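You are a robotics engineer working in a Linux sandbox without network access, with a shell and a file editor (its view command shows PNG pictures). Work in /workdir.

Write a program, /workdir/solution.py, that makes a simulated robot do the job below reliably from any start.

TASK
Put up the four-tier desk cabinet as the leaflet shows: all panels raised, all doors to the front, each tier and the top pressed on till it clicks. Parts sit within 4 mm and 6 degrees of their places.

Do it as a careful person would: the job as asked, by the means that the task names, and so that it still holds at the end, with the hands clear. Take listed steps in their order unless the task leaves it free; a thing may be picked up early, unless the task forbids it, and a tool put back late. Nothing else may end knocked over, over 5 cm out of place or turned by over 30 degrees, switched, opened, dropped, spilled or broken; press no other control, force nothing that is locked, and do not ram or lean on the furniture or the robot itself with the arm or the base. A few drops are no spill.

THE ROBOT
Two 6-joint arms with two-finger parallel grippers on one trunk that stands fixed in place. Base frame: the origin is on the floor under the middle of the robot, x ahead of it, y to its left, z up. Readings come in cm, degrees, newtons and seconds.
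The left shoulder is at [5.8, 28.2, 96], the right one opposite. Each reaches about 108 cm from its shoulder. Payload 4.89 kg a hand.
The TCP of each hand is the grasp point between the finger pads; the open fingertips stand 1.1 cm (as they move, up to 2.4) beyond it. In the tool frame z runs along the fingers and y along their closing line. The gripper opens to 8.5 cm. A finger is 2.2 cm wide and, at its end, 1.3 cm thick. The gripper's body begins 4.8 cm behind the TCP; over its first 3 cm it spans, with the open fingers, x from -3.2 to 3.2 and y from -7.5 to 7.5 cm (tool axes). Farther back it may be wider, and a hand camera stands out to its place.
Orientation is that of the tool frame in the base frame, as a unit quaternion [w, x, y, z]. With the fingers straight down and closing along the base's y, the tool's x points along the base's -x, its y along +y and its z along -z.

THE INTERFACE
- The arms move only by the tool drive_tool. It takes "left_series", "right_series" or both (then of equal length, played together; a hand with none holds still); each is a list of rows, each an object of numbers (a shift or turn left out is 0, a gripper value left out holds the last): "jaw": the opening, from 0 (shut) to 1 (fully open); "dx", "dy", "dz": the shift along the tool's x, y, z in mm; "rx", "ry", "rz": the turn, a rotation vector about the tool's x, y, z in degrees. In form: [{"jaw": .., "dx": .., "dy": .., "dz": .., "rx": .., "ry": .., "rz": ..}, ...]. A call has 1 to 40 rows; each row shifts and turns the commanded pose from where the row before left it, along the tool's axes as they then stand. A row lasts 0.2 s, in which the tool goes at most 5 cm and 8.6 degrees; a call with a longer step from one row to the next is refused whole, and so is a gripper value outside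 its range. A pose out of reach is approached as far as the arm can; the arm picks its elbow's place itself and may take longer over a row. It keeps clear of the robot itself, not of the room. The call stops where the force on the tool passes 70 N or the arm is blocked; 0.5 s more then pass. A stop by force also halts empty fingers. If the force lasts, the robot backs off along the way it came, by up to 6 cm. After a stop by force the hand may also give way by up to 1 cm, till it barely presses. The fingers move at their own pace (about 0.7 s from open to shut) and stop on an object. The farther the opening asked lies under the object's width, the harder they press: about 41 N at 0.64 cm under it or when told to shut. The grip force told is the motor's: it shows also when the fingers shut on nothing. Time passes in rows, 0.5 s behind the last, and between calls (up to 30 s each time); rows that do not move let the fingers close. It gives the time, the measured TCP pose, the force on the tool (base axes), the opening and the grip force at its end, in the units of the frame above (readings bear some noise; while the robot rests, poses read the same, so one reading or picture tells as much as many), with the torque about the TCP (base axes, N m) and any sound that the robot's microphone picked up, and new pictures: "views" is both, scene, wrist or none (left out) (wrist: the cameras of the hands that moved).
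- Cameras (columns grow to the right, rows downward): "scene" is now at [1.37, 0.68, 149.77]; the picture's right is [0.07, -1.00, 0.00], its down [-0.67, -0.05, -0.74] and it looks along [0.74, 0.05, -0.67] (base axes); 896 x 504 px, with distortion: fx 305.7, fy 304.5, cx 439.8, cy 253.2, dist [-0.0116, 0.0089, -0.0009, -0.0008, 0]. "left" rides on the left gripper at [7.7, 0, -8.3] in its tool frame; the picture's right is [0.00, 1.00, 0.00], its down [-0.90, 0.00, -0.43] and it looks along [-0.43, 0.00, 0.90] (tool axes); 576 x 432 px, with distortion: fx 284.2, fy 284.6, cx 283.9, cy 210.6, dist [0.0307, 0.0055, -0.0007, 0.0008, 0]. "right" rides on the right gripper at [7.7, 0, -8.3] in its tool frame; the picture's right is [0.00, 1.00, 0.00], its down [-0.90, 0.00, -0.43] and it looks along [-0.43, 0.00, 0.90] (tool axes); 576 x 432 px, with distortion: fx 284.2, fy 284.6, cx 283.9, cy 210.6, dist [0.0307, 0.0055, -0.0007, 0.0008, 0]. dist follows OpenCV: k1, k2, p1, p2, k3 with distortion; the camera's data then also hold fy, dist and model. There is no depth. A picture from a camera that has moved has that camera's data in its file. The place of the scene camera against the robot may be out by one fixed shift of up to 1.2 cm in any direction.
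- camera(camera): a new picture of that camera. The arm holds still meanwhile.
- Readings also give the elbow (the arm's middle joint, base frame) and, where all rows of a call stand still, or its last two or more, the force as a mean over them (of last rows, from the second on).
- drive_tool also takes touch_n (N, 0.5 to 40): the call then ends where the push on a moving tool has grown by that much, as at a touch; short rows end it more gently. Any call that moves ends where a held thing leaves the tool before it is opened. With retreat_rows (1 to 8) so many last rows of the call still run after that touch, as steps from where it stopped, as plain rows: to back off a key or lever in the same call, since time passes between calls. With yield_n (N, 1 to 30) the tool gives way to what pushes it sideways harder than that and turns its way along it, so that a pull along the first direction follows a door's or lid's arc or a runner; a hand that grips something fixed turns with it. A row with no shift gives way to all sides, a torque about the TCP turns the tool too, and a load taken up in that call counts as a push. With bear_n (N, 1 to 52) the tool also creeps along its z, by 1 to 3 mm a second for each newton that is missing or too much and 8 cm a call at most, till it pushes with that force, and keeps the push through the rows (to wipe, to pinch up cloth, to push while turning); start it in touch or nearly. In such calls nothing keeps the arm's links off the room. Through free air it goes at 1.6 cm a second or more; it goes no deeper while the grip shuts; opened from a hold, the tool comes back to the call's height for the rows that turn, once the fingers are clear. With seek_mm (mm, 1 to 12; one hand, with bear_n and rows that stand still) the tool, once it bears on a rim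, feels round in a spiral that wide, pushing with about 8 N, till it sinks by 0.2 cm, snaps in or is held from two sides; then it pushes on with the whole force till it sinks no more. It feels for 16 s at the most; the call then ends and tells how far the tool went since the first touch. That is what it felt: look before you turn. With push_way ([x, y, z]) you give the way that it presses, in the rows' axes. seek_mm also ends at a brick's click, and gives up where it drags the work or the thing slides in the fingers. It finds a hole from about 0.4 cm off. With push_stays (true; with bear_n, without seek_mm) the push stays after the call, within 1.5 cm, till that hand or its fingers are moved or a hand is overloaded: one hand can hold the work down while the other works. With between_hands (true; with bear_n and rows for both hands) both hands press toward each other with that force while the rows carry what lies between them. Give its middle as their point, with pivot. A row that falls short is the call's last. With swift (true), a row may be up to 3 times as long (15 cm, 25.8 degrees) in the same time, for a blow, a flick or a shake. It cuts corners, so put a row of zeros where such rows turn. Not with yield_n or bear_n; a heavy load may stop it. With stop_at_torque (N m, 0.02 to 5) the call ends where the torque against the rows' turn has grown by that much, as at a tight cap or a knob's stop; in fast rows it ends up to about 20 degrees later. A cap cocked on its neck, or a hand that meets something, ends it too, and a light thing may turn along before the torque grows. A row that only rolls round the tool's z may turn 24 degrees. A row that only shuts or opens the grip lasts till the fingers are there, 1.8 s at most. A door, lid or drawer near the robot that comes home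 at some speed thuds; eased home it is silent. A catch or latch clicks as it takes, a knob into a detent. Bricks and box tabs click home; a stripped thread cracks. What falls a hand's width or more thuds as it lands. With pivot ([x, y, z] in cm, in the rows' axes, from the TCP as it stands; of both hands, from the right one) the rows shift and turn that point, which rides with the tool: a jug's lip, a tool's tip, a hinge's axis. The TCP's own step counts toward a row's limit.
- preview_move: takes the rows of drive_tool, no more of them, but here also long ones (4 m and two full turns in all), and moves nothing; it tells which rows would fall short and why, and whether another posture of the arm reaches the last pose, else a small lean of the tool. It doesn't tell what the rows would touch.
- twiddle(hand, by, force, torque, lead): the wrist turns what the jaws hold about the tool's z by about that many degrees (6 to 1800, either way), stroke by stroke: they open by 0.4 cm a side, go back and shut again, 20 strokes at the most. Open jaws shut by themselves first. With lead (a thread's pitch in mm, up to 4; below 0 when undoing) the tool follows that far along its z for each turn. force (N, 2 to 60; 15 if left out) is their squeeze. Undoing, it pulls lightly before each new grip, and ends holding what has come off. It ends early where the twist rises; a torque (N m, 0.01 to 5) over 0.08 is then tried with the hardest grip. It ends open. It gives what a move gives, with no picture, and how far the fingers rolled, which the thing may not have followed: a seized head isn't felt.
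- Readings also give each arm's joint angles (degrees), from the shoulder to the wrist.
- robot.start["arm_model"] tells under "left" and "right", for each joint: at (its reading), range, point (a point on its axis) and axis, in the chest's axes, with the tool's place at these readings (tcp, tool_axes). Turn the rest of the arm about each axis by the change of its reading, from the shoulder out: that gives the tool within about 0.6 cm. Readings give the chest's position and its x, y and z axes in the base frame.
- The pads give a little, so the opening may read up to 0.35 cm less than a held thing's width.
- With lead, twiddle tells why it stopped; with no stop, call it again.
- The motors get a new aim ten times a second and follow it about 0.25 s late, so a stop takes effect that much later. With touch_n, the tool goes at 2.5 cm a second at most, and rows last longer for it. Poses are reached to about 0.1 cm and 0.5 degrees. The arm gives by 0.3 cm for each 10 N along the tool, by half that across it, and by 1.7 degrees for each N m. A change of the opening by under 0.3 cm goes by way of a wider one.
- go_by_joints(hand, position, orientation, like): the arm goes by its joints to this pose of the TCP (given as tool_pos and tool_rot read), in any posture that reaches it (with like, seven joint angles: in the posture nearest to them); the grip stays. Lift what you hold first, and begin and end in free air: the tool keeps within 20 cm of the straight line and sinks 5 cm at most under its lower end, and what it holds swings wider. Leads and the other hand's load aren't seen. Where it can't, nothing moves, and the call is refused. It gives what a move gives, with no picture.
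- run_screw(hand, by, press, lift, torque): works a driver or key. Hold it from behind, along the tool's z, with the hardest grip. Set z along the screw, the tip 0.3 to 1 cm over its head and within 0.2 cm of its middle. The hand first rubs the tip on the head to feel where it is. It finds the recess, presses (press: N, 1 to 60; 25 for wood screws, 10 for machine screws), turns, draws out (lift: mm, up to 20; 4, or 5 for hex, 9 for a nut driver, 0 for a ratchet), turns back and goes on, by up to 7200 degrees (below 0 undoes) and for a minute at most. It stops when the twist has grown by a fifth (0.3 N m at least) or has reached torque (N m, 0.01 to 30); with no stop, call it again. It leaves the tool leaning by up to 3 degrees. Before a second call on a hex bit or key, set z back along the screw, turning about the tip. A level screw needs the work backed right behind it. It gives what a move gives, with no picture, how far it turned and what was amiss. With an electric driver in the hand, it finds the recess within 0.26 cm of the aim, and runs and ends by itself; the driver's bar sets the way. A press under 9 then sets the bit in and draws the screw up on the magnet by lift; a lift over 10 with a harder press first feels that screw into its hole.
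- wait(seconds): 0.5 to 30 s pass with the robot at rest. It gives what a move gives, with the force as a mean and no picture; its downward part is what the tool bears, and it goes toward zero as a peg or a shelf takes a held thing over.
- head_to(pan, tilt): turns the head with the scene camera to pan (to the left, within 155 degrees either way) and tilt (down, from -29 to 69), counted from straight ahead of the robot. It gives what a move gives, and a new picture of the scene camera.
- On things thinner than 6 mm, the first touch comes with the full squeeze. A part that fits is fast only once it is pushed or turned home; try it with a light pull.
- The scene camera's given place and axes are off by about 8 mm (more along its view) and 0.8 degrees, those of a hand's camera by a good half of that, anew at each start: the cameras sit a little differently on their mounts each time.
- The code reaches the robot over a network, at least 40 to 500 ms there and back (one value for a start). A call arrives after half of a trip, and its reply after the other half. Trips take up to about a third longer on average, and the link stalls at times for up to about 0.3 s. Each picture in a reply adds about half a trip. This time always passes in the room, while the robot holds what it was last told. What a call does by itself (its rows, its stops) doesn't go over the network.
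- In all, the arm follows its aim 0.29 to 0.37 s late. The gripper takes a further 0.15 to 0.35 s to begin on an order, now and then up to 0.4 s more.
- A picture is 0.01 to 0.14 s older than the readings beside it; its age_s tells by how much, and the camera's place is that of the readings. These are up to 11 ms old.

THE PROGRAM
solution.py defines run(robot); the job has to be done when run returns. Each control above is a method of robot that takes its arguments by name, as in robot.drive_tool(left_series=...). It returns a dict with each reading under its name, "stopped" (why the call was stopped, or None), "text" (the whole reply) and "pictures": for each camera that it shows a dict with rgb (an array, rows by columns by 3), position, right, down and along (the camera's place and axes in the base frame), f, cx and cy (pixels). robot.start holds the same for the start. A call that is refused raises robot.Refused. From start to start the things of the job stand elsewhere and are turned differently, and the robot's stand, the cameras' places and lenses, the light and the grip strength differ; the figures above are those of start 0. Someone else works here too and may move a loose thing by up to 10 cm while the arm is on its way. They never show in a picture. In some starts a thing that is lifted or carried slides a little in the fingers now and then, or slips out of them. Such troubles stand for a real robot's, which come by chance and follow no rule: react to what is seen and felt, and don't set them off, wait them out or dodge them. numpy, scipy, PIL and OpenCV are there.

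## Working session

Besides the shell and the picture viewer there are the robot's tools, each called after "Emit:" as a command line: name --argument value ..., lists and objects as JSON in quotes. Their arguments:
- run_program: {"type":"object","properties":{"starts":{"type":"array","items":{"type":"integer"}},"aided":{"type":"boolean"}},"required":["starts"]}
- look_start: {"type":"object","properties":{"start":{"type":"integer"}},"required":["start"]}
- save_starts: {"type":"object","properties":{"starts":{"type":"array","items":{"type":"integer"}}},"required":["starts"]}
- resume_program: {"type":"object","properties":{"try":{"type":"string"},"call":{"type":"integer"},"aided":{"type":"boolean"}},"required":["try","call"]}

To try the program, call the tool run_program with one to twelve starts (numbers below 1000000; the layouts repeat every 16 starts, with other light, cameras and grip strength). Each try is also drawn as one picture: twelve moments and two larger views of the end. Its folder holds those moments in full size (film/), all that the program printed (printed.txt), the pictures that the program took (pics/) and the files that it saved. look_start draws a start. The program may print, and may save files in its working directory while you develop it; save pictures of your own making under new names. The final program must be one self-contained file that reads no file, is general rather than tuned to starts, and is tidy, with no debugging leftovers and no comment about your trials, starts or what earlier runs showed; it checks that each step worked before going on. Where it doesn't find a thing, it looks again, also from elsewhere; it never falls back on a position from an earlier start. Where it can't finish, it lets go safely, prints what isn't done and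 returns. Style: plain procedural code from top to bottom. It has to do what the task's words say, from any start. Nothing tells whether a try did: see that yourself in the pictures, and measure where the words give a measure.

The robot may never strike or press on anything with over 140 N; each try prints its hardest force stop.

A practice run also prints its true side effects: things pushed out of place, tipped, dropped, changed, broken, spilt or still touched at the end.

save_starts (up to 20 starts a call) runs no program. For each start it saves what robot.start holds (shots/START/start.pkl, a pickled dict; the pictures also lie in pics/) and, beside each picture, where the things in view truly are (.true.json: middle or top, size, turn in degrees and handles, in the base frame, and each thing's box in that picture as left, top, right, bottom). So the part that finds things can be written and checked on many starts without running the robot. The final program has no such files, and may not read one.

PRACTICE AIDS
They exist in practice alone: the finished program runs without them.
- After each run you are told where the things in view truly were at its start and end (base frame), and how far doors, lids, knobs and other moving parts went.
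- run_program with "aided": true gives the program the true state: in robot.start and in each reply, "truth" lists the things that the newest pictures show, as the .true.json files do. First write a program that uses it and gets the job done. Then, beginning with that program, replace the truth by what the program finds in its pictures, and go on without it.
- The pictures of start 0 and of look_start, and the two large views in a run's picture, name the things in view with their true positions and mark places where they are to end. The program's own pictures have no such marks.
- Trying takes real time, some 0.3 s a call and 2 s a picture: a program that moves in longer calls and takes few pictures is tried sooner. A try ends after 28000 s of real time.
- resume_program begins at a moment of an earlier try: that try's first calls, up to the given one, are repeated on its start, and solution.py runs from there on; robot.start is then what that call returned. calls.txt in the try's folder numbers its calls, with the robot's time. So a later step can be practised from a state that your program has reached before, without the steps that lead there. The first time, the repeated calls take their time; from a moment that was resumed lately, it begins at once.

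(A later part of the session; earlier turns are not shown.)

View /workdir/shots/1/pics/000_scene.png

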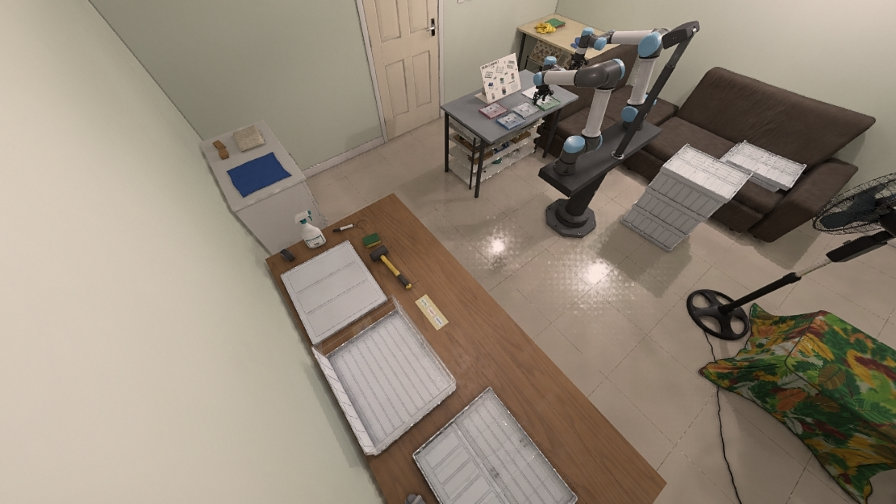

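View /workdir/pics/a.png

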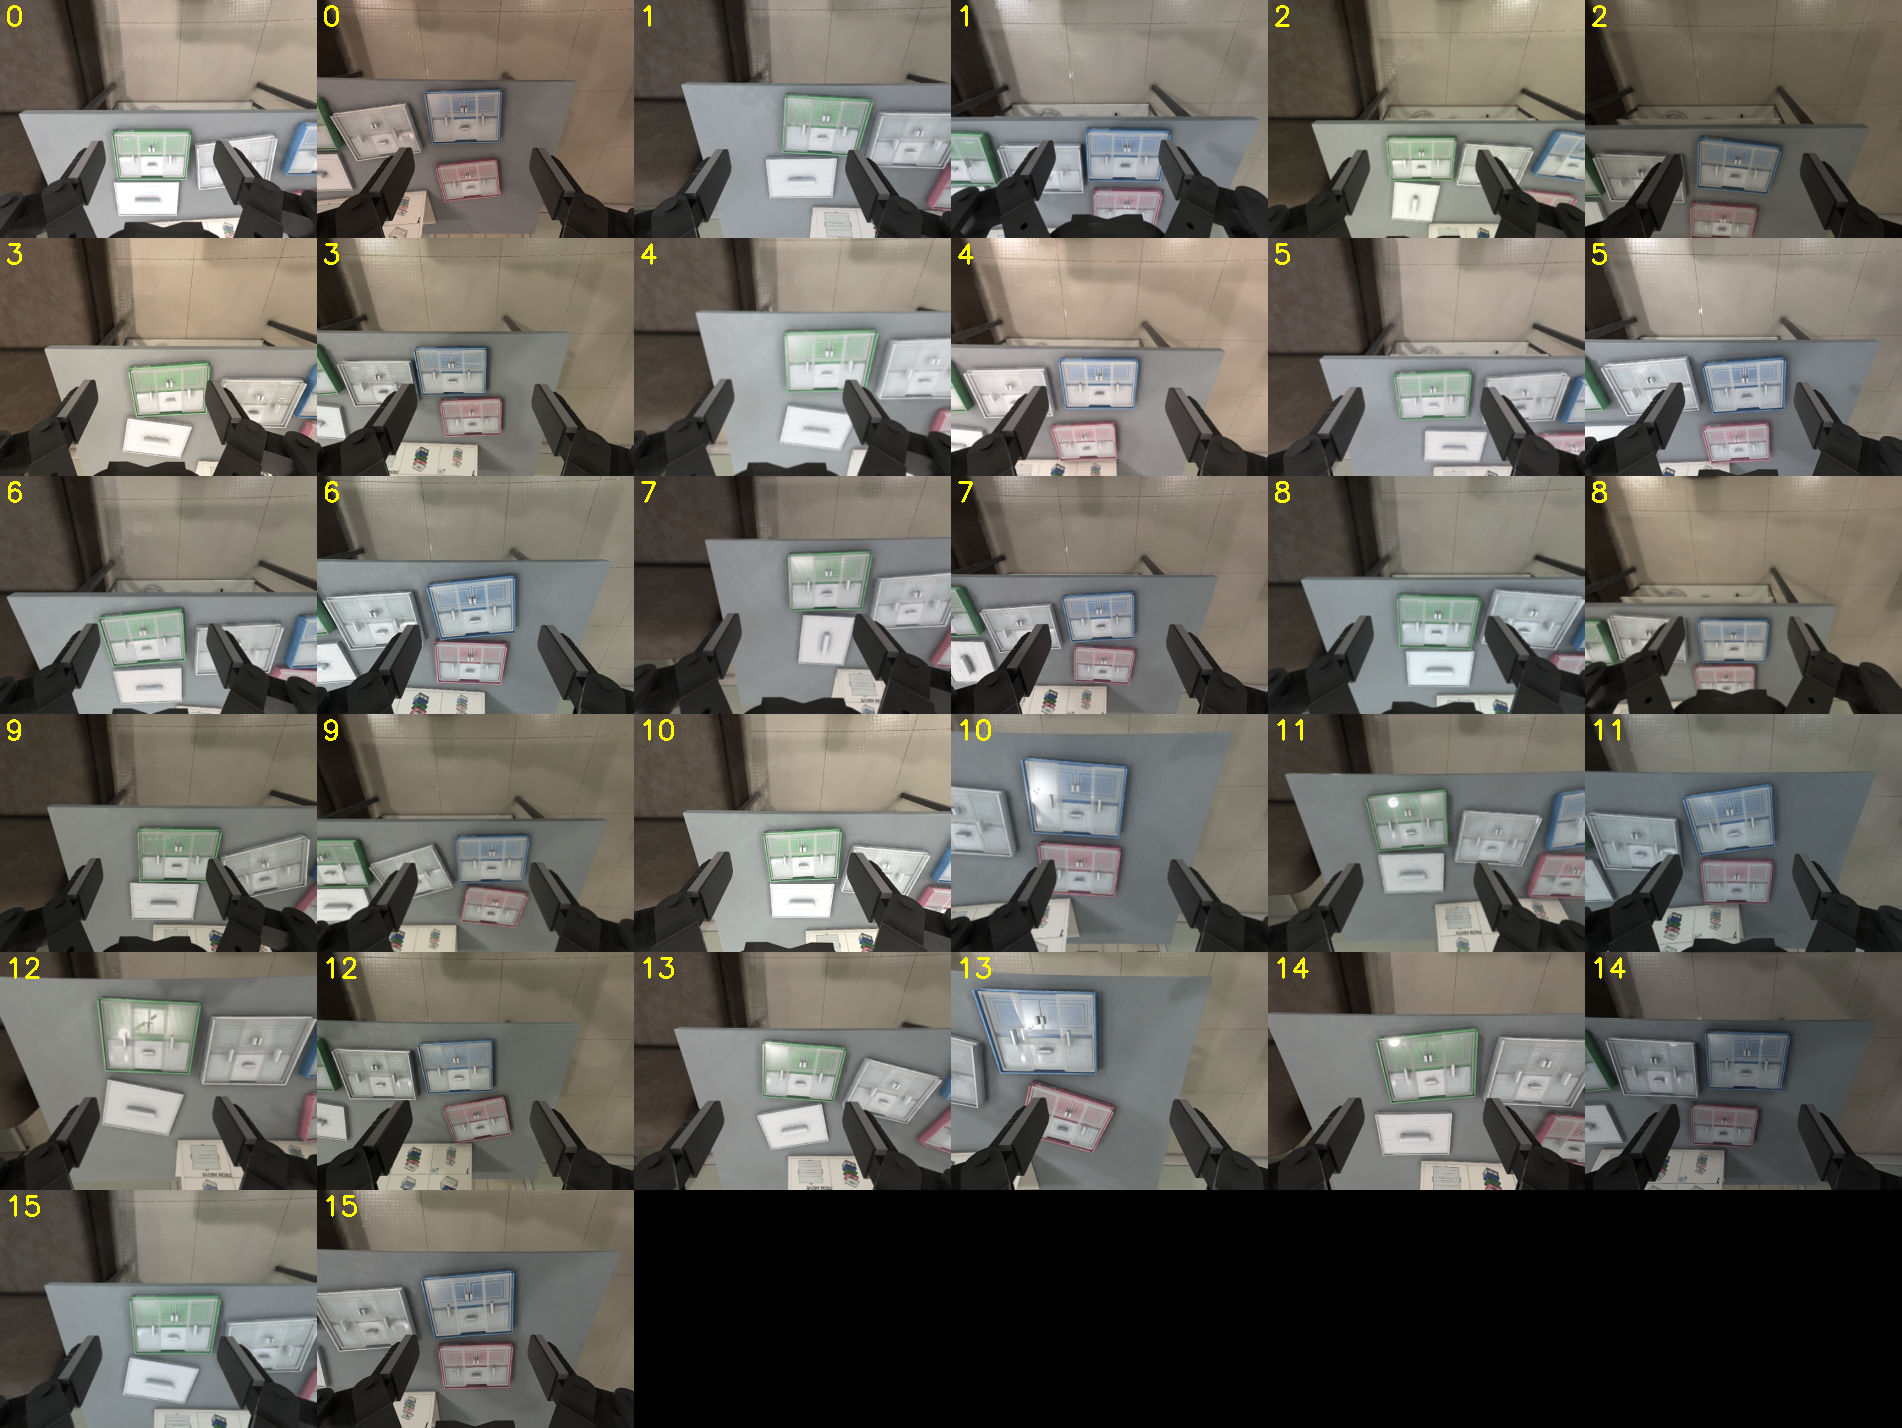

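```bash
mkdir -p /workdir/dev; cd /workdir; cat > dev/lib.py <<'EOF'
import numpy as np, cv2, pickle
from scipy.spatial.transform import Rotation as Rot
np.set_printoptions(precision=2, suppress=True, linewidth=200)
DOWN = np.diag([-1.0, 1.0, -1.0])
S = {}
def Rx(d): return Rot.from_euler('x', d, degrees=True).as_matrix()
def Ry(d): return Rot.from_euler('y', d, degrees=True).as_matrix()
def Rz(d): return Rot.from_euler('z', d, degrees=True).as_matrix()
def init(robot):
    S['robot'] = robot; S['r'] = robot.start; S['n']=0
def pose(hand, r=None):
    r = r or S['r']
    q = r[hand + '_tool_rot']
    return np.array(r[hand + '_tool_pos'], float), Rot.from_quat([q[1], q[2], q[3], q[0]]).as_matrix()
def rows_for(p, R, way, step=4.5, turn=8.0):
    rows = []
    for w in way:
        p1, R1 = np.array(w[0], float), w[1]
        rv = Rot.from_matrix(R.T @ R1).as_rotvec(degrees=True)
        n = max(1, int(np.ceil(max(np.linalg.norm(p1 - p) / step, np.linalg.norm(rv) / turn))))
        d = (p1 - p) / n
        for i in range(n):
            s = R.T @ d * 10
            row = dict(dx=float(s[0]), dy=float(s[1]), dz=float(s[2]), rx=float(rv[0] / n), ry=float(rv[1] / n), rz=float(rv[2] / n))
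            if len(w) > 2 and w[2] is not None: row['jaw'] = float(w[2])
            rows.append(row)
            R = R @ Rot.from_rotvec(rv / n, degrees=True).as_matrix()
        p = p1
    return rows
def report(hand, tag=''):
    r = S['r']; p, R = pose(hand)
    extra = [l for l in r['text'].split('\n') if not l.startswith(('left_', 'right_', 'chest', 'head pan', 'clock', 'truth'))]
    print(tag, hand, 't', r['clock'], 'p', p, 'z', R[:, 2], 'F', r[hand + '_wrist_force'], 'M', r[hand + '_moment'], 'open', r[hand + '_opening'], r[hand + '_finger_force'], 'stop', r['stopped'], extra)
def move(hand, way, step=4.5, turn=8.0, tag='', **kw):
    p, R = pose(hand)
    rows = rows_for(p, R, way, step, turn)
    for i in range(0, len(rows), 40):
        S['r'] = S['robot'].drive_tool(**{hand + '_series': rows[i:i + 40]}, **kw)
        if S['r']['stopped']: break
    report(hand, tag)
    return S['r']
def jaw(hand, cm, tag=''):
    S['r'] = S['robot'].drive_tool(**{hand + '_series': [dict(jaw=cm / 8.5)]})
    report(hand, tag)
def snap(cam, name):
    r = S['robot'].camera(camera=cam)
    pic = r['pictures'][cam]
    pickle.dump(dict(pic=pic, truth=r.get('truth'), state={k: v for k, v in S['r'].items() if k != 'pictures'}), open(name + '.pkl', 'wb'))
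    cv2.imwrite(name + '.png', pic['rgb'][:, :, ::-1])
    return r
def cam_pose(hand, target, dist, R):
    """TCP place at which the hand's camera looks at target from dist with tool axes R."""
    pic = S['robot'].start['pictures'].get(hand)
    if 'mount' + hand not in S:
        if pic is None: pic = S['robot'].camera(camera=hand)['pictures'][hand]; p0, R0 = pose(hand)
        else: p0, R0 = pose(hand, S['robot'].start)
        S['mount' + hand] = (R0.T @ (pic['position'] - p0), R0.T @ pic['along'])
    c, a = S['mount' + hand]
    return np.array(target) - dist * (R @ a) - R @ c
def truth(name, r):
    for t in r['truth'] if isinstance(r['truth'], list) else r['truth']['things']:
        if t['name'] == name: return t
EOF
cat > dev/e1.py <<'EOF'
def run(robot):
    init(robot)
    print(type(robot.start['truth']), [t['name'] for t in robot.start['truth']])
    h='right'
    R=Ry(-50)@DOWN
    move(h,[([70,-8,105],R)])
    snap(h,'leaf0')
    move(h,[([88,-8,101],R)])
    snap(h,'leaf1')
    move(h,[([70,-8,105],R)])
    c=np.array([76.1,1.2,75.5])
    for i,(yaw,tilt,d) in enumerate([(9,25,22),(9,-15,22),(99,0,24),(-60,-15,24),(50,-20,22)]):
        R=Rz(yaw)@Ry(tilt)@DOWN
        p=cam_pose(h,c,d,R)
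        move(h,[(p,R)])
        r=snap(h,'tier%d'%i)
    for t in r['truth']: print(t)
    print(r.keys())
EOF
cat dev/lib.py dev/e1.py > solution.py
```

```text
(no output)
```

Emit:
run_program --starts '[0]' --aided true

```text
start 0: the program ran to its end; ended at 23 s after 15 calls; force stops 0; side effects: none; picture: runs/002_start0/film.png
truly, at the start (base frame, cm): white desk tier middle [76.1, 1.2, 75.2], turned -81.0 degrees; blue desk tier middle [71.0, 25.8, 75.2], turned -88.0 degrees; green desk tier middle [73.4, -21.7, 75.2], turned -90.0 degrees; pink desk tier middle [95.2, 27.1, 75.2], turned -82.0 degrees; desk cabinet top middle [91.4, -23.5, 75.3], turned -90.0 degrees; green desk tier door frame middle [69.2, -21.7, 75.2], turned to -0.0 degrees (shut 0.0, open 90.0); green desk tier left door middle [69.7, -17.7, 75.3], turned to -0.0 degrees (shut 0.0, open 95.0); green desk tier right door middle [69.6, -25.8, 75.3], turned to -0.0 degrees (shut 0.0, open 95.0); blue desk tier left door middle [67.2, 29.7, 75.3], turned to -0.0 degrees (shut 0.0, open 95.0); blue desk tier door frame middle [66.9, 25.7, 75.2], turned to -0.0 degrees (shut 0.0, open 90.0); green desk tier left side panel middle [73.4, -15.5, 75.8], turned to -0.0 degrees (shut 0.0, open 90.0); blue desk tier right door middle [67.5, 21.6, 75.3], turned to -0.0 degrees (shut 0.0, open 95.0); blue desk tier left side panel middle [70.8, 32.0, 75.8], turned to -0.0 degrees (shut 0.0, open 90.0); green desk tier right side panel middle [73.3, -28.0, 75.8], turned to -0.0 degrees (shut 0.0, open 90.0); blue desk tier right side panel middle [71.3, 19.6, 75.8], turned to -0.0 degrees (shut 0.0, open 90.0); blue desk tier back panel middle [74.9, 25.9, 75.2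], turned to -0.0 degrees (shut 0.0, open 90.0)
truly, at the end (base frame, cm): white desk tier middle [76.1, 1.2, 75.2], turned -81.0 degrees; blue desk tier middle [71.0, 25.8, 75.2], turned -88.0 degrees; green desk tier middle [73.4, -21.7, 75.2], turned -90.0 degrees; pink desk tier middle [95.2, 27.1, 75.2], turned -82.0 degrees; desk cabinet top middle [91.4, -23.5, 75.3], turned -90.0 degrees; white desk tier right door middle [73.1, -3.3, 75.3], turned to -0.0 degrees (shut 0.0, open 95.0); white desk tier right side panel middle [77.1, -4.9, 75.8], turned to -0.0 degrees (shut 0.0, open 90.0); white desk tier door frame middle [72.1, 0.6, 75.2], turned to -0.0 degrees (shut 0.0, open 90.0); white desk tier left door middle [71.9, 4.6, 75.3], turned to -0.0 degrees (shut 0.0, open 95.0); white desk tier back panel middle [79.9, 1.8, 75.2], turned to -0.0 degrees (shut 0.0, open 90.0); white desk tier left side panel middle [75.2, 7.4, 75.8], turned to -0.0 degrees (shut 0.0, open 90.0); green desk tier left side panel middle [73.4, -15.5, 75.8], turned to -0.0 degrees (shut 0.0, open 90.0); green desk tier left door middle [69.7, -17.7, 75.3], turned to -0.0 degrees (shut 0.0, open 95.0); green desk tier door frame middle [69.2, -21.7, 75.2], turned to -0.0 degrees (shut 0.0, open 90.0); green desk tier back panel middle [77.2, -21.7, 75.2], turned to -0.0 degrees (shut 0.0, open 90.0); blue desk tier right side panel middle [71.3, 19.6, 75.8], turned to -0.0 degrees (shut 0.0, open 90.0)
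truly, parts that move: green desk tier door frame turns from 0 (shut) to 90 (open) degrees: -0 at the start, -0 to -0 on the way, -0 at the end; green desk tier left door turns from 0 (shut) to 95 (open) degrees: -0 at the start, -0 to -0 on the way, -0 at the end; green desk tier right door turns from 0 (shut) to 95 (open) degrees: -0 at the start, -0 to -0 on the way, -0 at the end; blue desk tier left door turns from 0 (shut) to 95 (open) degrees: -0 at the start, -0 to -0 on the way, -0 at the end; blue desk tier door frame turns from 0 (shut) to 90 (open) degrees: -0 at the start, -0 to -0 on the way, -0 at the end; green desk tier left side panel turns from 0 (shut) to 90 (open) degrees: -0 at the start, -0 to -0 on the way, -0 at the end; blue desk tier right door turns from 0 (shut) to 95 (open) degrees: -0 at the start, -0 to -0 on the way, -0 at the end; blue desk tier left side panel turns from 0 (shut) to 90 (open) degrees: -0 at the start, -0 to -0 on the way, -0 at the end
, 'yaw': -90.0, 'tilt': 0, 'foot_top_z': [74.0, 76.7]}
{'name': 'white desk tier right door', 'centre': [73.1, -3.3, 75.3], 'handles': [[73.2, 0.3, 76.2]], 'moves': 'turns', 'axis': [0.99, 0.15, 0.0], 'pivot': [71.2, -7.9, 75.2], 'now': -0.0, 'shut_open': [0.0, 95.0]}
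{'name': 'white desk tier right side panel', 'centre': [77.1, -4.9, 75.8], 'handles': [[76.9, -3.7, 76.7]], 'moves': 'turns', 'axis': [0.99, 0.15, 0.0], 'pivot': [77.6, -8.1, 75.7], 'now': -0.0, 'shut_open': [0.0, 90.0]}
{'name': 'white desk tier door frame', 'centre': [72.1, 0.6, 75.2], 'handles': [[75.5, 1.1, 75.2]], 'moves': 'turns', 'axis': [0.15, -0.99, 0.0], 'pivot': [69.0, 0.1, 75.2], 'now': -0.0, 'shut_open': [0.0, 90.0]}
{'name': 'white desk tier left door', 'centre': [71.9, 4.6, 75.3], 'handles': [[73.1, 1.3, 76.2]], 'moves': 'turns', 'axis': [-0.99, -0.15, 0.0], 'pivot': [68.6, 8.4, 75.2], 'now': -0.0, 'shut_open': [0.0, 95.0]}
{'name': 'white desk tier back panel', 'centre': [79.9, 1.8, 75.2], 'handles': [[78.8, 1.6, 76.2]], 'moves': 'turns', 'axis': [-0.15, 0.99, 0.0], 'pivot': [83.3, 2.3, 75.2], 'now': -0.0, 'shut_open': [0.0, 90.0]}
{'name': 'white desk tier left side panel', 'centre': [75.2, 7.4, 75.8], 'handles': [[75.4, 6.2, 76.7]], 'moves': 'turns', 'axis': [-0.99, -0.15, 0.0], 'pivot': [74.7, 10.5, 75.7], 'now': -0.0, 'shut_open': [0.0, 90.0]}
{'name': 'green desk tier left side panel', 'centre': [73.4, -15.5, 75.8], 'handles': [[73.4, -16.7, 76.7]], 'moves': 'turns', 'axis': [-1.0, 0.0, 0.0], 'pivot': [73.4, -12.3, 75.7], 'now': -0.0, 'shut_open': [0.0, 90.0]}
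{'name': 'green desk tier left door', 'centre': [69.7, -17.7, 75.3], 'handles': [[70.3, -21.2, 76.2]], 'moves': 'turns', 'axis': [-1.0, 0.0, 0.0], 'pivot': [67.0, -13.5, 75.2], 'now': -0.0, 'shut_open': [0.0, 95.0]}
{'name': 'green desk tier door frame', 'centre': [69.2, -21.7, 75.2], 'handles': [[72.7, -21.7, 75.2]], 'moves': 'turns', 'axis': [0.0, -1.0, 0.0], 'pivot': [66.1, -21.7, 75.2], 'now': -0.0, 'shut_open': [0.0, 90.0]}
{'name': 'green desk tier back panel', 'centre': [77.2, -21.7, 75.2], 'handles': [[76.0, -21.7, 76.2]], 'moves': 'turns', 'axis': [0.0, 1.0, 0.0], 'pivot': [80.6, -21.8, 75.2], 'now': -0.0, 'shut_open': [0.0, 90.0]}
{'name': 'blue desk tier right side panel', 'centre': [71.3, 19.6, 75.8], 'handles': [[71.2, 20.8, 76.7]], 'moves': 'turns', 'axis': [1.0, 0.04, 0.0], 'pivot': [71.4, 16.4, 75.7], 'now': -0.0, 'shut_open': [0.0, 90.0]}
dict_keys(['stopped', 'text', 'taken', 'truth', 'pictures'])
```

```bash
cd /workdir; ls runs/002_start0 runs/002_start0/*/; cut -c1-250 runs/002_start0/printed.txt | head -12; cd runs/002_start0; python3 -c "
import cv2,numpy as np
im=cv2.imread('leaf1.png')
cv2.imwrite('/workdir/pics/a.png',cv2.resize(im[::-1,::-1],None,fx=2.5,fy=2.5,interpolation=cv2.INTER_CUBIC))
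cv2.imwrite('/workdir/pics/b.png',np.vstack([np.hstack([cv2.imread(n+'.png') for n in r]) for r in [['leaf0','tier0','tier1'],['tier2','tier3','tier4']]]))
"
```

```text
runs/002_start0:
calls.txt
film
film.png
leaf0.pkl
leaf0.png
leaf1.pkl
leaf1.png
pics
printed.txt
solution.py
tier0.pkl
tier0.png
tier1.pkl
tier1.png
tier2.pkl
tier2.png
tier3.pkl
tier3.png
tier4.pkl
tier4.png

runs/002_start0/film/:
00_0s.png
01_0s.png
02_6s.png
03_6s.png
04_6s.png
05_14s.png
06_14s.png
07_19s.png
08_19s.png
09_19s.png
10_23s.png
11_23s.png

runs/002_start0/pics/:
000_left.json
000_left.png
000_right.json
000_right.png
000_scene.json
000_scene.png
002_right.json
002_right.png
004_right.json
004_right.png
008_right.json
008_right.png
010_right.json
010_right.png
013_right.json
013_right.png
015_right.json
015_right.png
018_right.json
018_right.png
<class 'list'> ['white desk tier', 'blue desk tier', 'green desk tier', 'pink desk tier', 'desk cabinet top', 'green desk tier door frame', 'green desk tier left door', 'green desk tier right door', 'blue desk tier left door', 'blue desk tier door fr
 right t 2.2 p [ 69.95  -7.95 105.12] z [ 0.76 -0.   -0.65] F [0.7, -0.4, -0.1] M [0.01, -0.02, 0.01] open 8.49 0.1 stop None ["right joints allow a turn about the tool's z of: [160.0, -190.0]"]
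 right t 4.2 p [ 88.13  -7.93 100.96] z [ 0.77  0.   -0.64] F [0.0, 0.1, 0.0] M [0.01, 0.02, 0.05] open 8.49 0.0 stop None ["right joints allow a turn about the tool's z of: [160.0, -180.0]"]
 right t 6.1 p [ 69.88  -8.15 105.  ] z [ 0.77 -0.   -0.64] F [-0.2, -0.7, 1.4] M [0.02, -0.04, 0.01] open 8.49 0.1 stop None ["right joints allow a turn about the tool's z of: [160.0, -190.0]"]
 right t 8.8 p [78.13  0.65 88.83] z [-0.27 -0.05 -0.96] F [0.3, -0.4, -0.2] M [0.0, -0.05, 0.0] open 8.49 0.1 stop None ['right hand out of reach, approached as far as the arm can: row 9 (row 9: joint 3 at its end (1 is at the shoulder); short by 0.
 right t 10.9 p [71.36  0.34 86.07] z [ 0.26  0.04 -0.97] F [-0.2, 0.3, -0.4] M [0.0, 0.0, 0.0] open 8.49 0.0 stop None ["right joints allow a turn about the tool's z of: [160.0, -190.0]"]
 right t 14.3 p [76.48 -1.29 88.81] z [-0.  0. -1.] F [-0.1, -0.2, -0.8] M [0.0, 0.02, 0.01] open 8.49 0.0 stop None ["right joints allow a turn about the tool's z of: [250.0, -90.0]"]
 right t 19.2 p [73.18  6.24 87.57] z [ 0.13 -0.23 -0.96] F [0.1, 0.0, 0.2] M [-0.01, 0.0, -0.03] open 8.49 0.0 stop None ["right joints allow a turn about the tool's z of: [80.0, -260.0]"]
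 right t 23.1 p [72.6  -2.98 85.81] z [ 0.22  0.27 -0.94] F [-0.4, -0.3, 0.3] M [0.0, 0.04, 0.0] open 8.49 0.0 stop None ["right joints allow a turn about the tool's z of: [200.0, -140.0]"]
{'name': 'white desk tier', 'centre': [76.1, 1.2, 75.2], 'size': [20.0, 15.6, 2.4], 'yaw': -81.0, 'tilt': 0, 'foot_top_z': [74.0, 76.4]}
{'name': 'blue desk tier', 'centre': [71.0, 25.8, 75.2], 'size': [20.0, 15.6, 2.4], 'yaw': -88.0, 'tilt': 0, 'foot_top_z': [74.0, 76.4]}
{'name': 'green desk tier', 'centre': [73.4, -21.7, 75.2], 'size': [20.0, 15.6, 2.4], 'yaw': -90.0, 'tilt': 0, 'foot_top_z': [74.0, 76.4]}
```

View /workdir/pics/a.png

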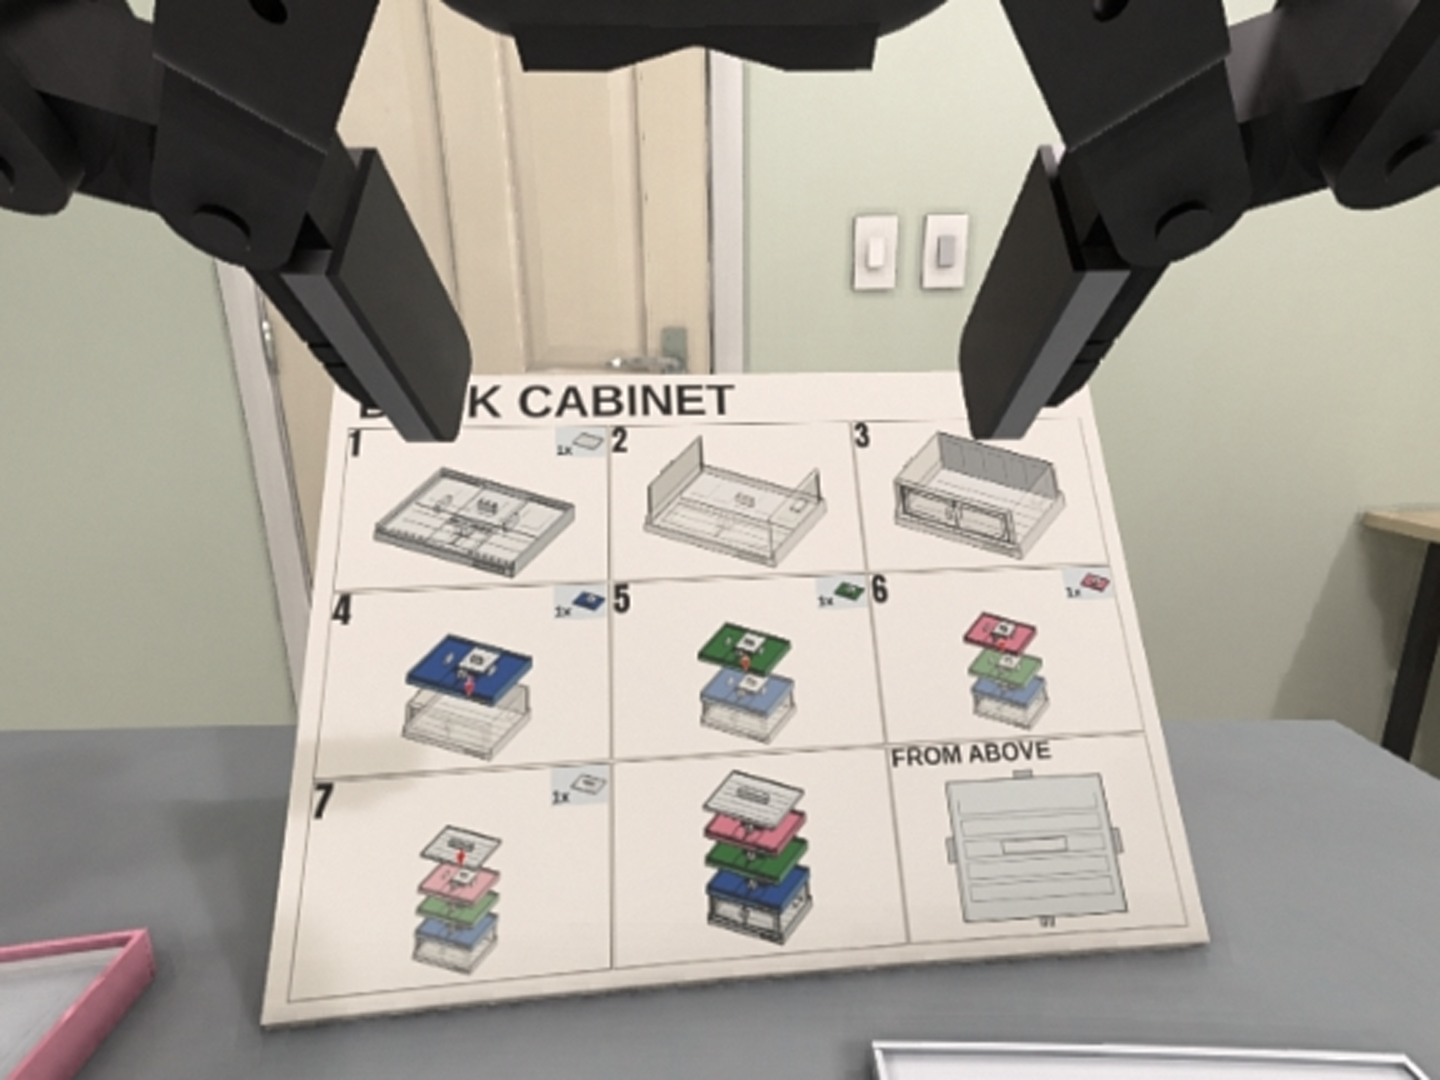

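View /workdir/pics/b.png

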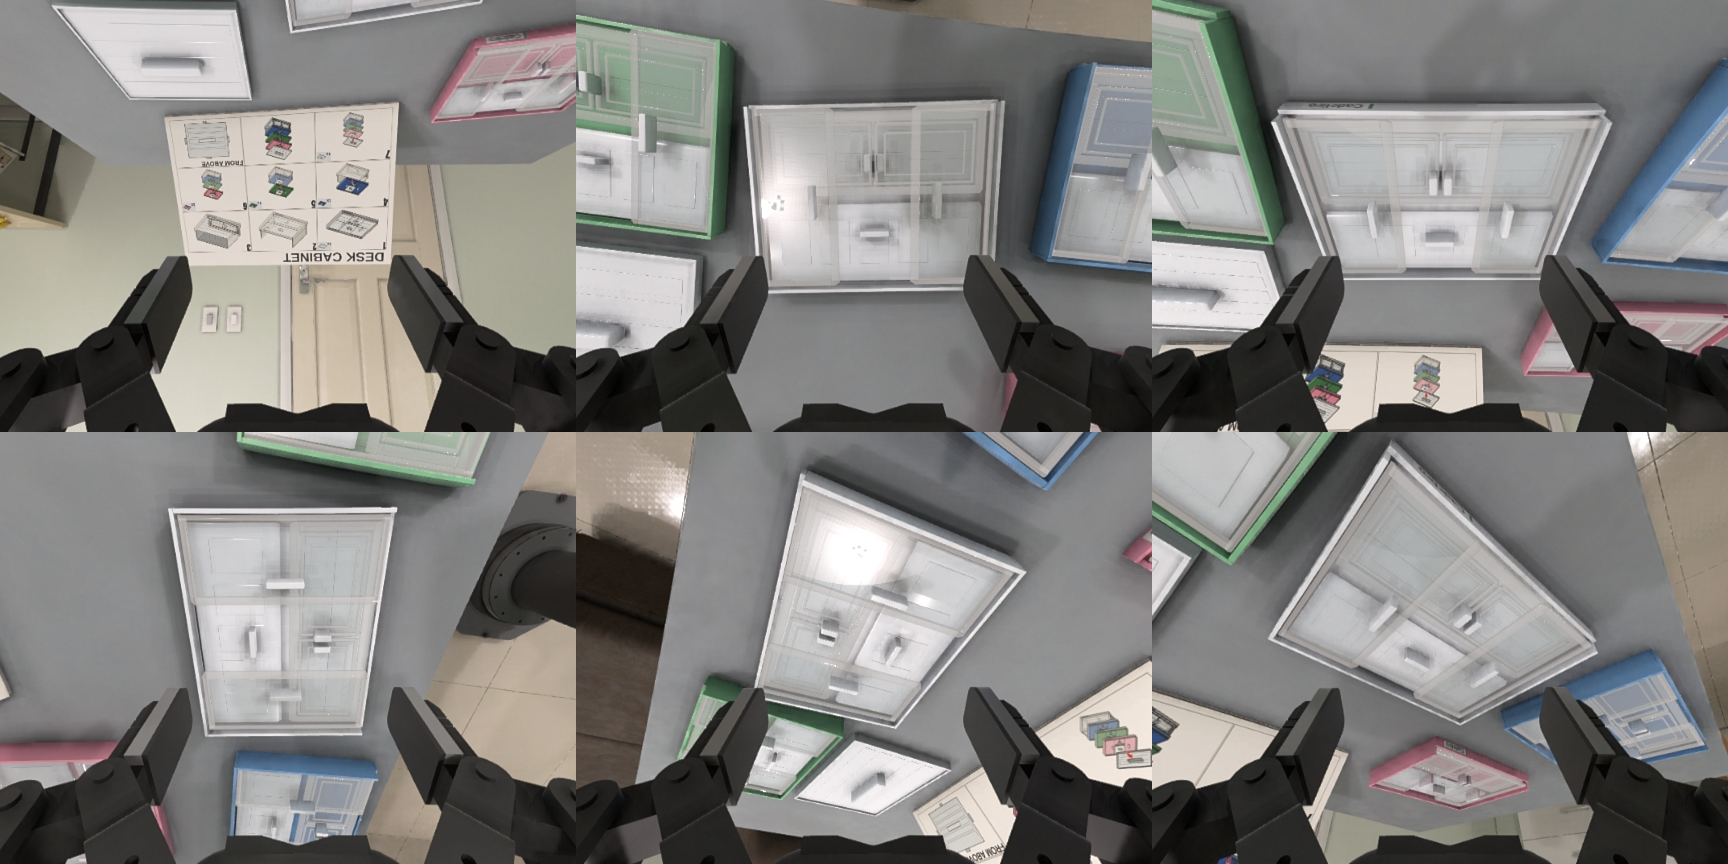

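```bash
cd /workdir/runs/002_start0; grep -i "reach" printed.txt | cut -c150-700; python3 -c "
import cv2,numpy as np
def z(n,x0,y0,x1,y1,f):
    im=cv2.imread(n+'.png')[y0:y1,x0:x1].astype(float)
    im=np.clip((im-70)*1.5,0,255).astype(np.uint8)
    return cv2.resize(im,None,fx=f,fy=f,interpolation=cv2.INTER_CUBIC)
a=z('tier1',115,90,475,290,4)
b=z('tier2',150,60,410,320,720/260); c=z('tier4',110,0,450,340,720/340)
cv2.imwrite('/workdir/pics/a.png',np.vstack([a,np.hstack([b,c])]))
"

```

```text
pproached as far as the arm can: row 9 (row 9: joint 3 at its end (1 is at the shoulder); short by 0.5 cm and 2.0 degrees)', "right joints allow a turn about the tool's z of: [160.0, -180.0]"]
```

View /workdir/pics/a.png

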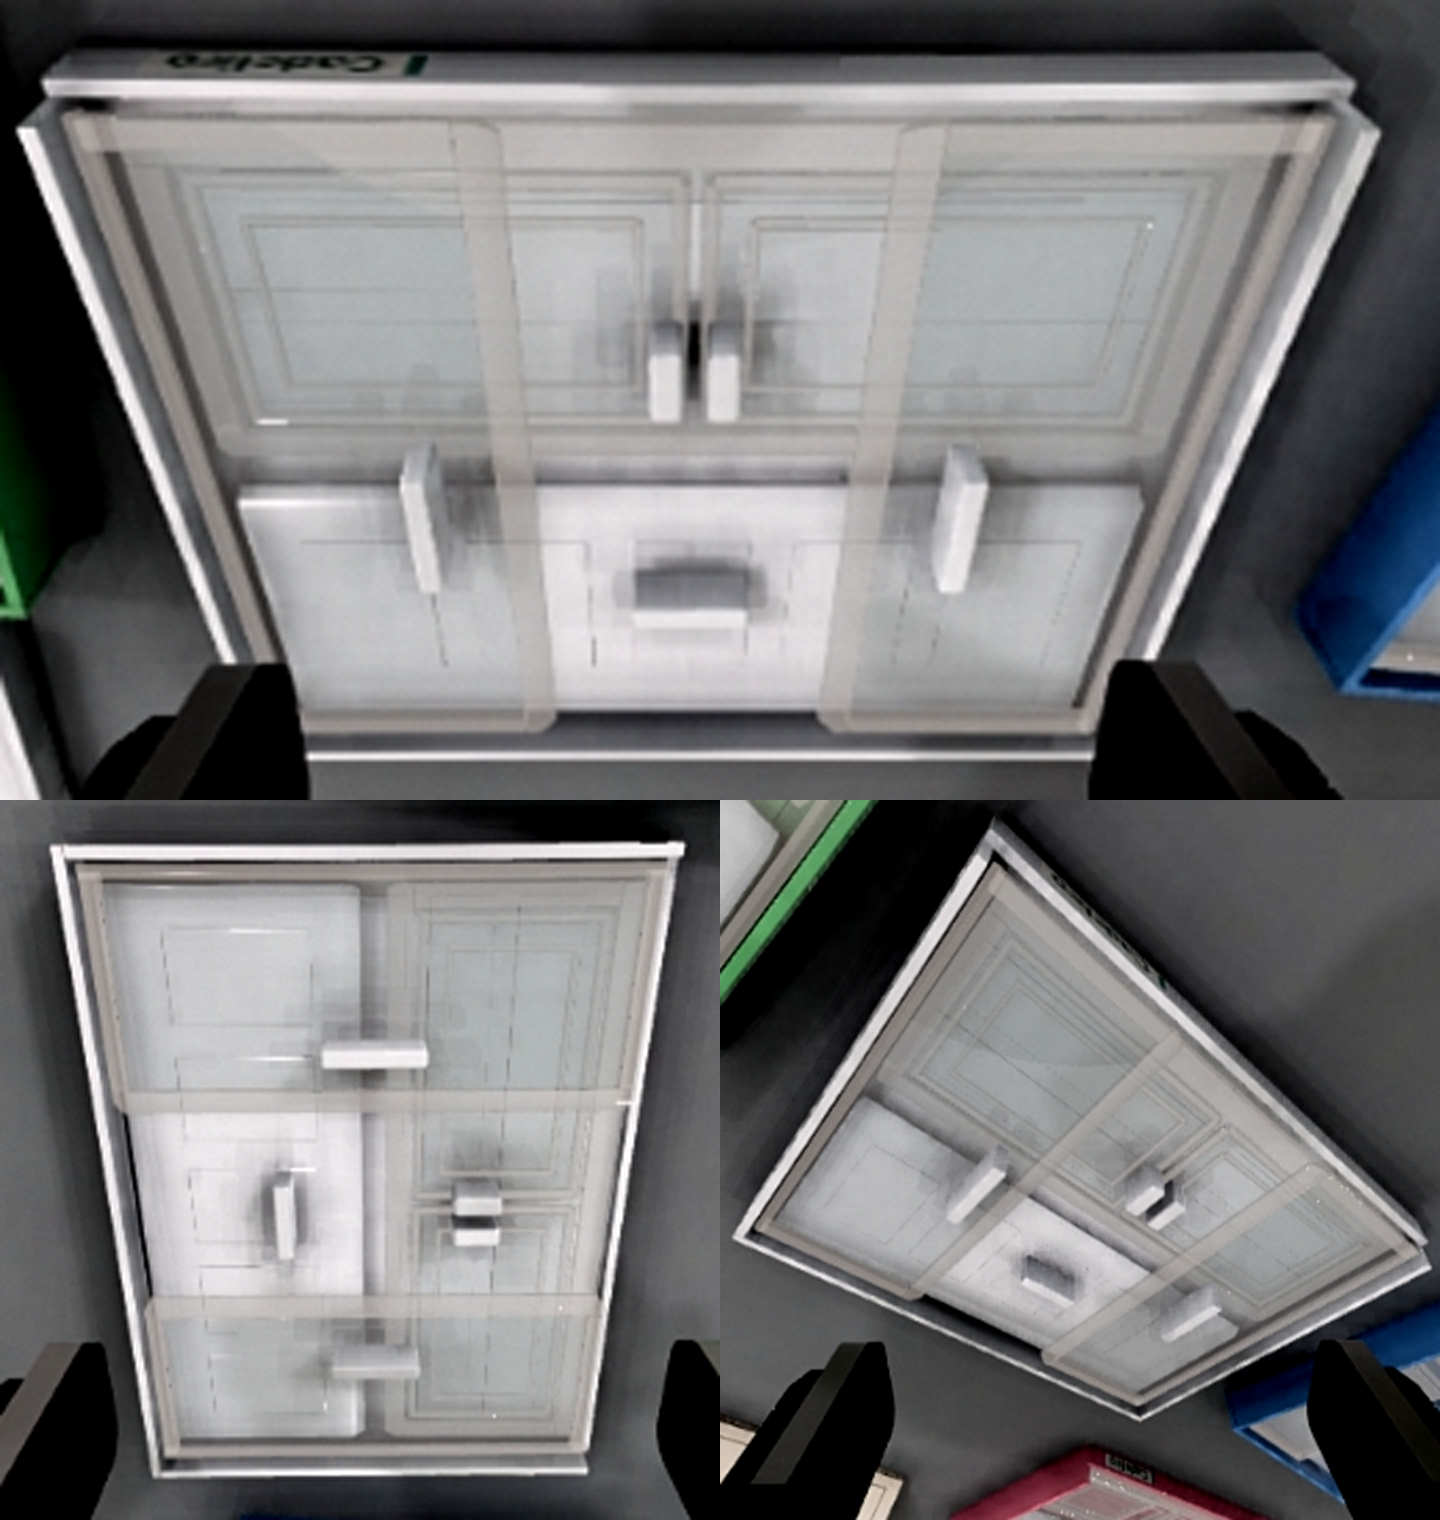

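```bash
cd /workdir; cat > dev/geo.py <<'EOF'
import numpy as np, cv2, pickle
from scipy.spatial.transform import Rotation as Rot
from scipy.optimize import least_squares
np.set_printoptions(precision=2, suppress=True, linewidth=200)
def Rz(d): return Rot.from_euler('z', d, degrees=True).as_matrix()
def project(P,pic,corr=np.zeros(6)):
    Rc=np.array([pic['right'],pic['down'],pic['along']])
    q=(np.atleast_2d(P)-pic['position'])@Rc.T
    q=(q-corr[:3])@Rot.from_rotvec(corr[3:],degrees=True).as_matrix()
    x,y=q[:,0]/q[:,2],q[:,1]/q[:,2]
    k1,k2,p1,p2,k3=pic['dist']; r2=x*x+y*y; g=1+r2*(k1+r2*(k2+r2*k3))
    return np.stack([pic['f']*(x*g+2*p1*x*y+p2*(r2+2*x*x))+pic['cx'],pic['fy']*(y*g+p1*(r2+2*y*y)+2*p2*x*y)+pic['cy']],1)
EOF
cat > dev/t1.py <<'EOF'
from geo import *
D='/workdir/runs/002_start0/'
pics={n:pickle.load(open(D+n+'.pkl','rb'))['pic'] for n in ['tier0','tier1','tier2','tier3','tier4']}
def a(x,y): return ('tier1',115+(x+.5)/4-.5,90+(y+.5)/4-.5)
def b(x,y): f=720/260; return ('tier2',150+(x+.5)/f-.5,60+(y-800+.5)/f-.5)
def c(x,y): f=720/340; return ('tier4',110+(x-720+.5)/f-.5,(y-800+.5)/f-.5)
pts={
'FRtop':[a(18,128),b(685,843),c(982,850)],
'FLtop':[a(1382,130),b(588,1473),c(1431,1268)],
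'BRtop':[b(52,845),c(733,1238)],
'BLtop':[b(152,1477),c(1143,1421)],
'FRlow':[a(44,85),c(990,826)],
'FLlow':[a(1355,85),c(1428,1245)],
'tabR_fo':[a(399,470),b(427,1041)],'tabR_bi':[a(441,592),b(324,1056)],
'tabL_fi':[a(957,472),b(417,1365)],'tabL_bo':[a(962,592),b(335,1378)],
'tabB_fr':[a(634,608),b(290,1185)],'tabB_bl':[a(745,627),b(278,1258)],
'knR_fo':[a(648,352),b(501,1199)],'knR_bi':[a(680,421),b(455,1215)],
'knL_fi':[a(711,352),b(499,1230)],'knL_bo':[a(738,421),b(454,1245)],
'backpanel_edgeR':[a(240,487),b(360,888)],
}
names=list(pts)
R=Rz(8.7); C=np.array([76.1,1.2,74])
known={'FRtop':[-7.8,-10,2.4],'FLtop':[-7.8,10,2.4],'BRtop':[7.8,-10,2.4],'BLtop':[7.8,10,2.4]}
def res(x):
    r=list(x[:3]/0.5*0.3)+list(x[3:6]/0.5*0.3)
    for i,n in enumerate(names):
        P=x[6+3*i:9+3*i]
        for v,px,py in pts[n]: r+=list(project(C+R@P,pics[v],x[:6])[0]-[px,py])
        if n in known: r+=list((P-known[n])*5)
    return np.array(r)
s=least_squares(res,np.zeros(6+3*len(names)))
print(s.x[:6],np.abs(s.fun).max(),s.fun.std())
for i,n in enumerate(names): print(n,s.x[6+3*i:9+3*i])
EOF
cd dev; python3 t1.py
```

```text
[-0.43  0.4  -0.58  0.38  0.46  0.42] 1.3192242651775965 0.4519504809140464
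FRtop [ -7.55 -10.07   2.44]
FLtop [-7.54 10.09  2.41]
BRtop [  7.86 -10.05   2.38]
BLtop [ 7.82 10.08  2.34]
FRlow [ -7.73 -10.14   1.22]
FLlow [-7.8  10.09  1.39]
tabR_fo [-1.35 -5.4   2.82]
tabR_bi [ 1.43 -5.02  3.12]
tabL_fi [-1.36  4.8   2.98]
tabL_bo [1.31 5.2  3.3 ]
tabB_fr [ 2.5  -1.19  2.6 ]
tabB_bl [2.95 1.12 2.73]
knR_fo [-3.73 -0.8   2.63]
knR_bi [-2.36 -0.28  2.72]
knL_fi [-3.73  0.25  2.61]
knL_bo [-2.37  0.74  2.71]
backpanel_edgeR [ 0.39 -9.09  1.25]
```

```bash
cd /workdir; cat >> dev/lib.py <<'EOF'
def frame_of(name, r):
    t = truth(name, r)
    return np.array([t['centre'][0], t['centre'][1], t['foot_top_z'][0]]), Rz(t['yaw'] + 90)
def tell(colour, cam='scene', name=None):
    r = snap(cam, name) if name else S['robot'].camera(camera=cam)
    out = []
    for t in r['truth']:
        if t['name'].startswith(colour):
            out.append((t['name'].replace(colour + ' desk tier', ''), t['now']) if 'now' in t else (t['centre'], t['yaw'], t['tilt'], t['foot_top_z']))
    print('   TRUTH', colour, out)
    return r
def tip(w): return 2.4 - (5.7 - np.sqrt(5.7**2 - max(w / 2 - 0.6, 0)**2))
EOF
sed -i "s/'clock', 'truth'))\]/'clock', 'truth', 'left joints', 'right joints'))]/" dev/lib.py
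cat > dev/e2.py <<'EOF'
def run(robot):
    init(robot)
    h='right'
    C,F=frame_of('green desk tier',robot.start)
    move(h,[([72,-42,85],DOWN)])
    for w in [0,3,4.5]:
        jaw(h,w)
        move(h,[([72,-42,77.2],DOWN)])
        move(h,[([72,-42,75],DOWN)],step=0.1,touch_n=3,tag='touch%g'%w)
        move(h,[([72,-42,80],DOWN)])
    R=F@DOWN
    jaw(h,2.0)
    P=C+F@[0,-5.0,2.25+2.4]
    move(h,[([72,-42,85],DOWN),(P+[0,0,4],R)])
    move(h,[(P,R)],step=1)
    tell('green',h,'a0')
    jaw(h,0.3)
    H=C+F@[0,-9.45,1.7]
    def at(a):
        Q=F@Rx(a)@F.T
        return H+Q@(P-H),Q@R
    for a in [10,20,30,45]:
        move(h,[at(a-5),at(a)],tag='a%d'%a)
        tell('green',h,'a%d'%a)
    jaw(h,2.0)
    tell('green',h,'rel')
    p,R1=pose(h)
    move(h,[(p-5*R1[:,2],R1)])
    tell('green',h,'away')
EOF
cat dev/lib.py dev/e2.py > solution.py
```

```text
(no output)
```

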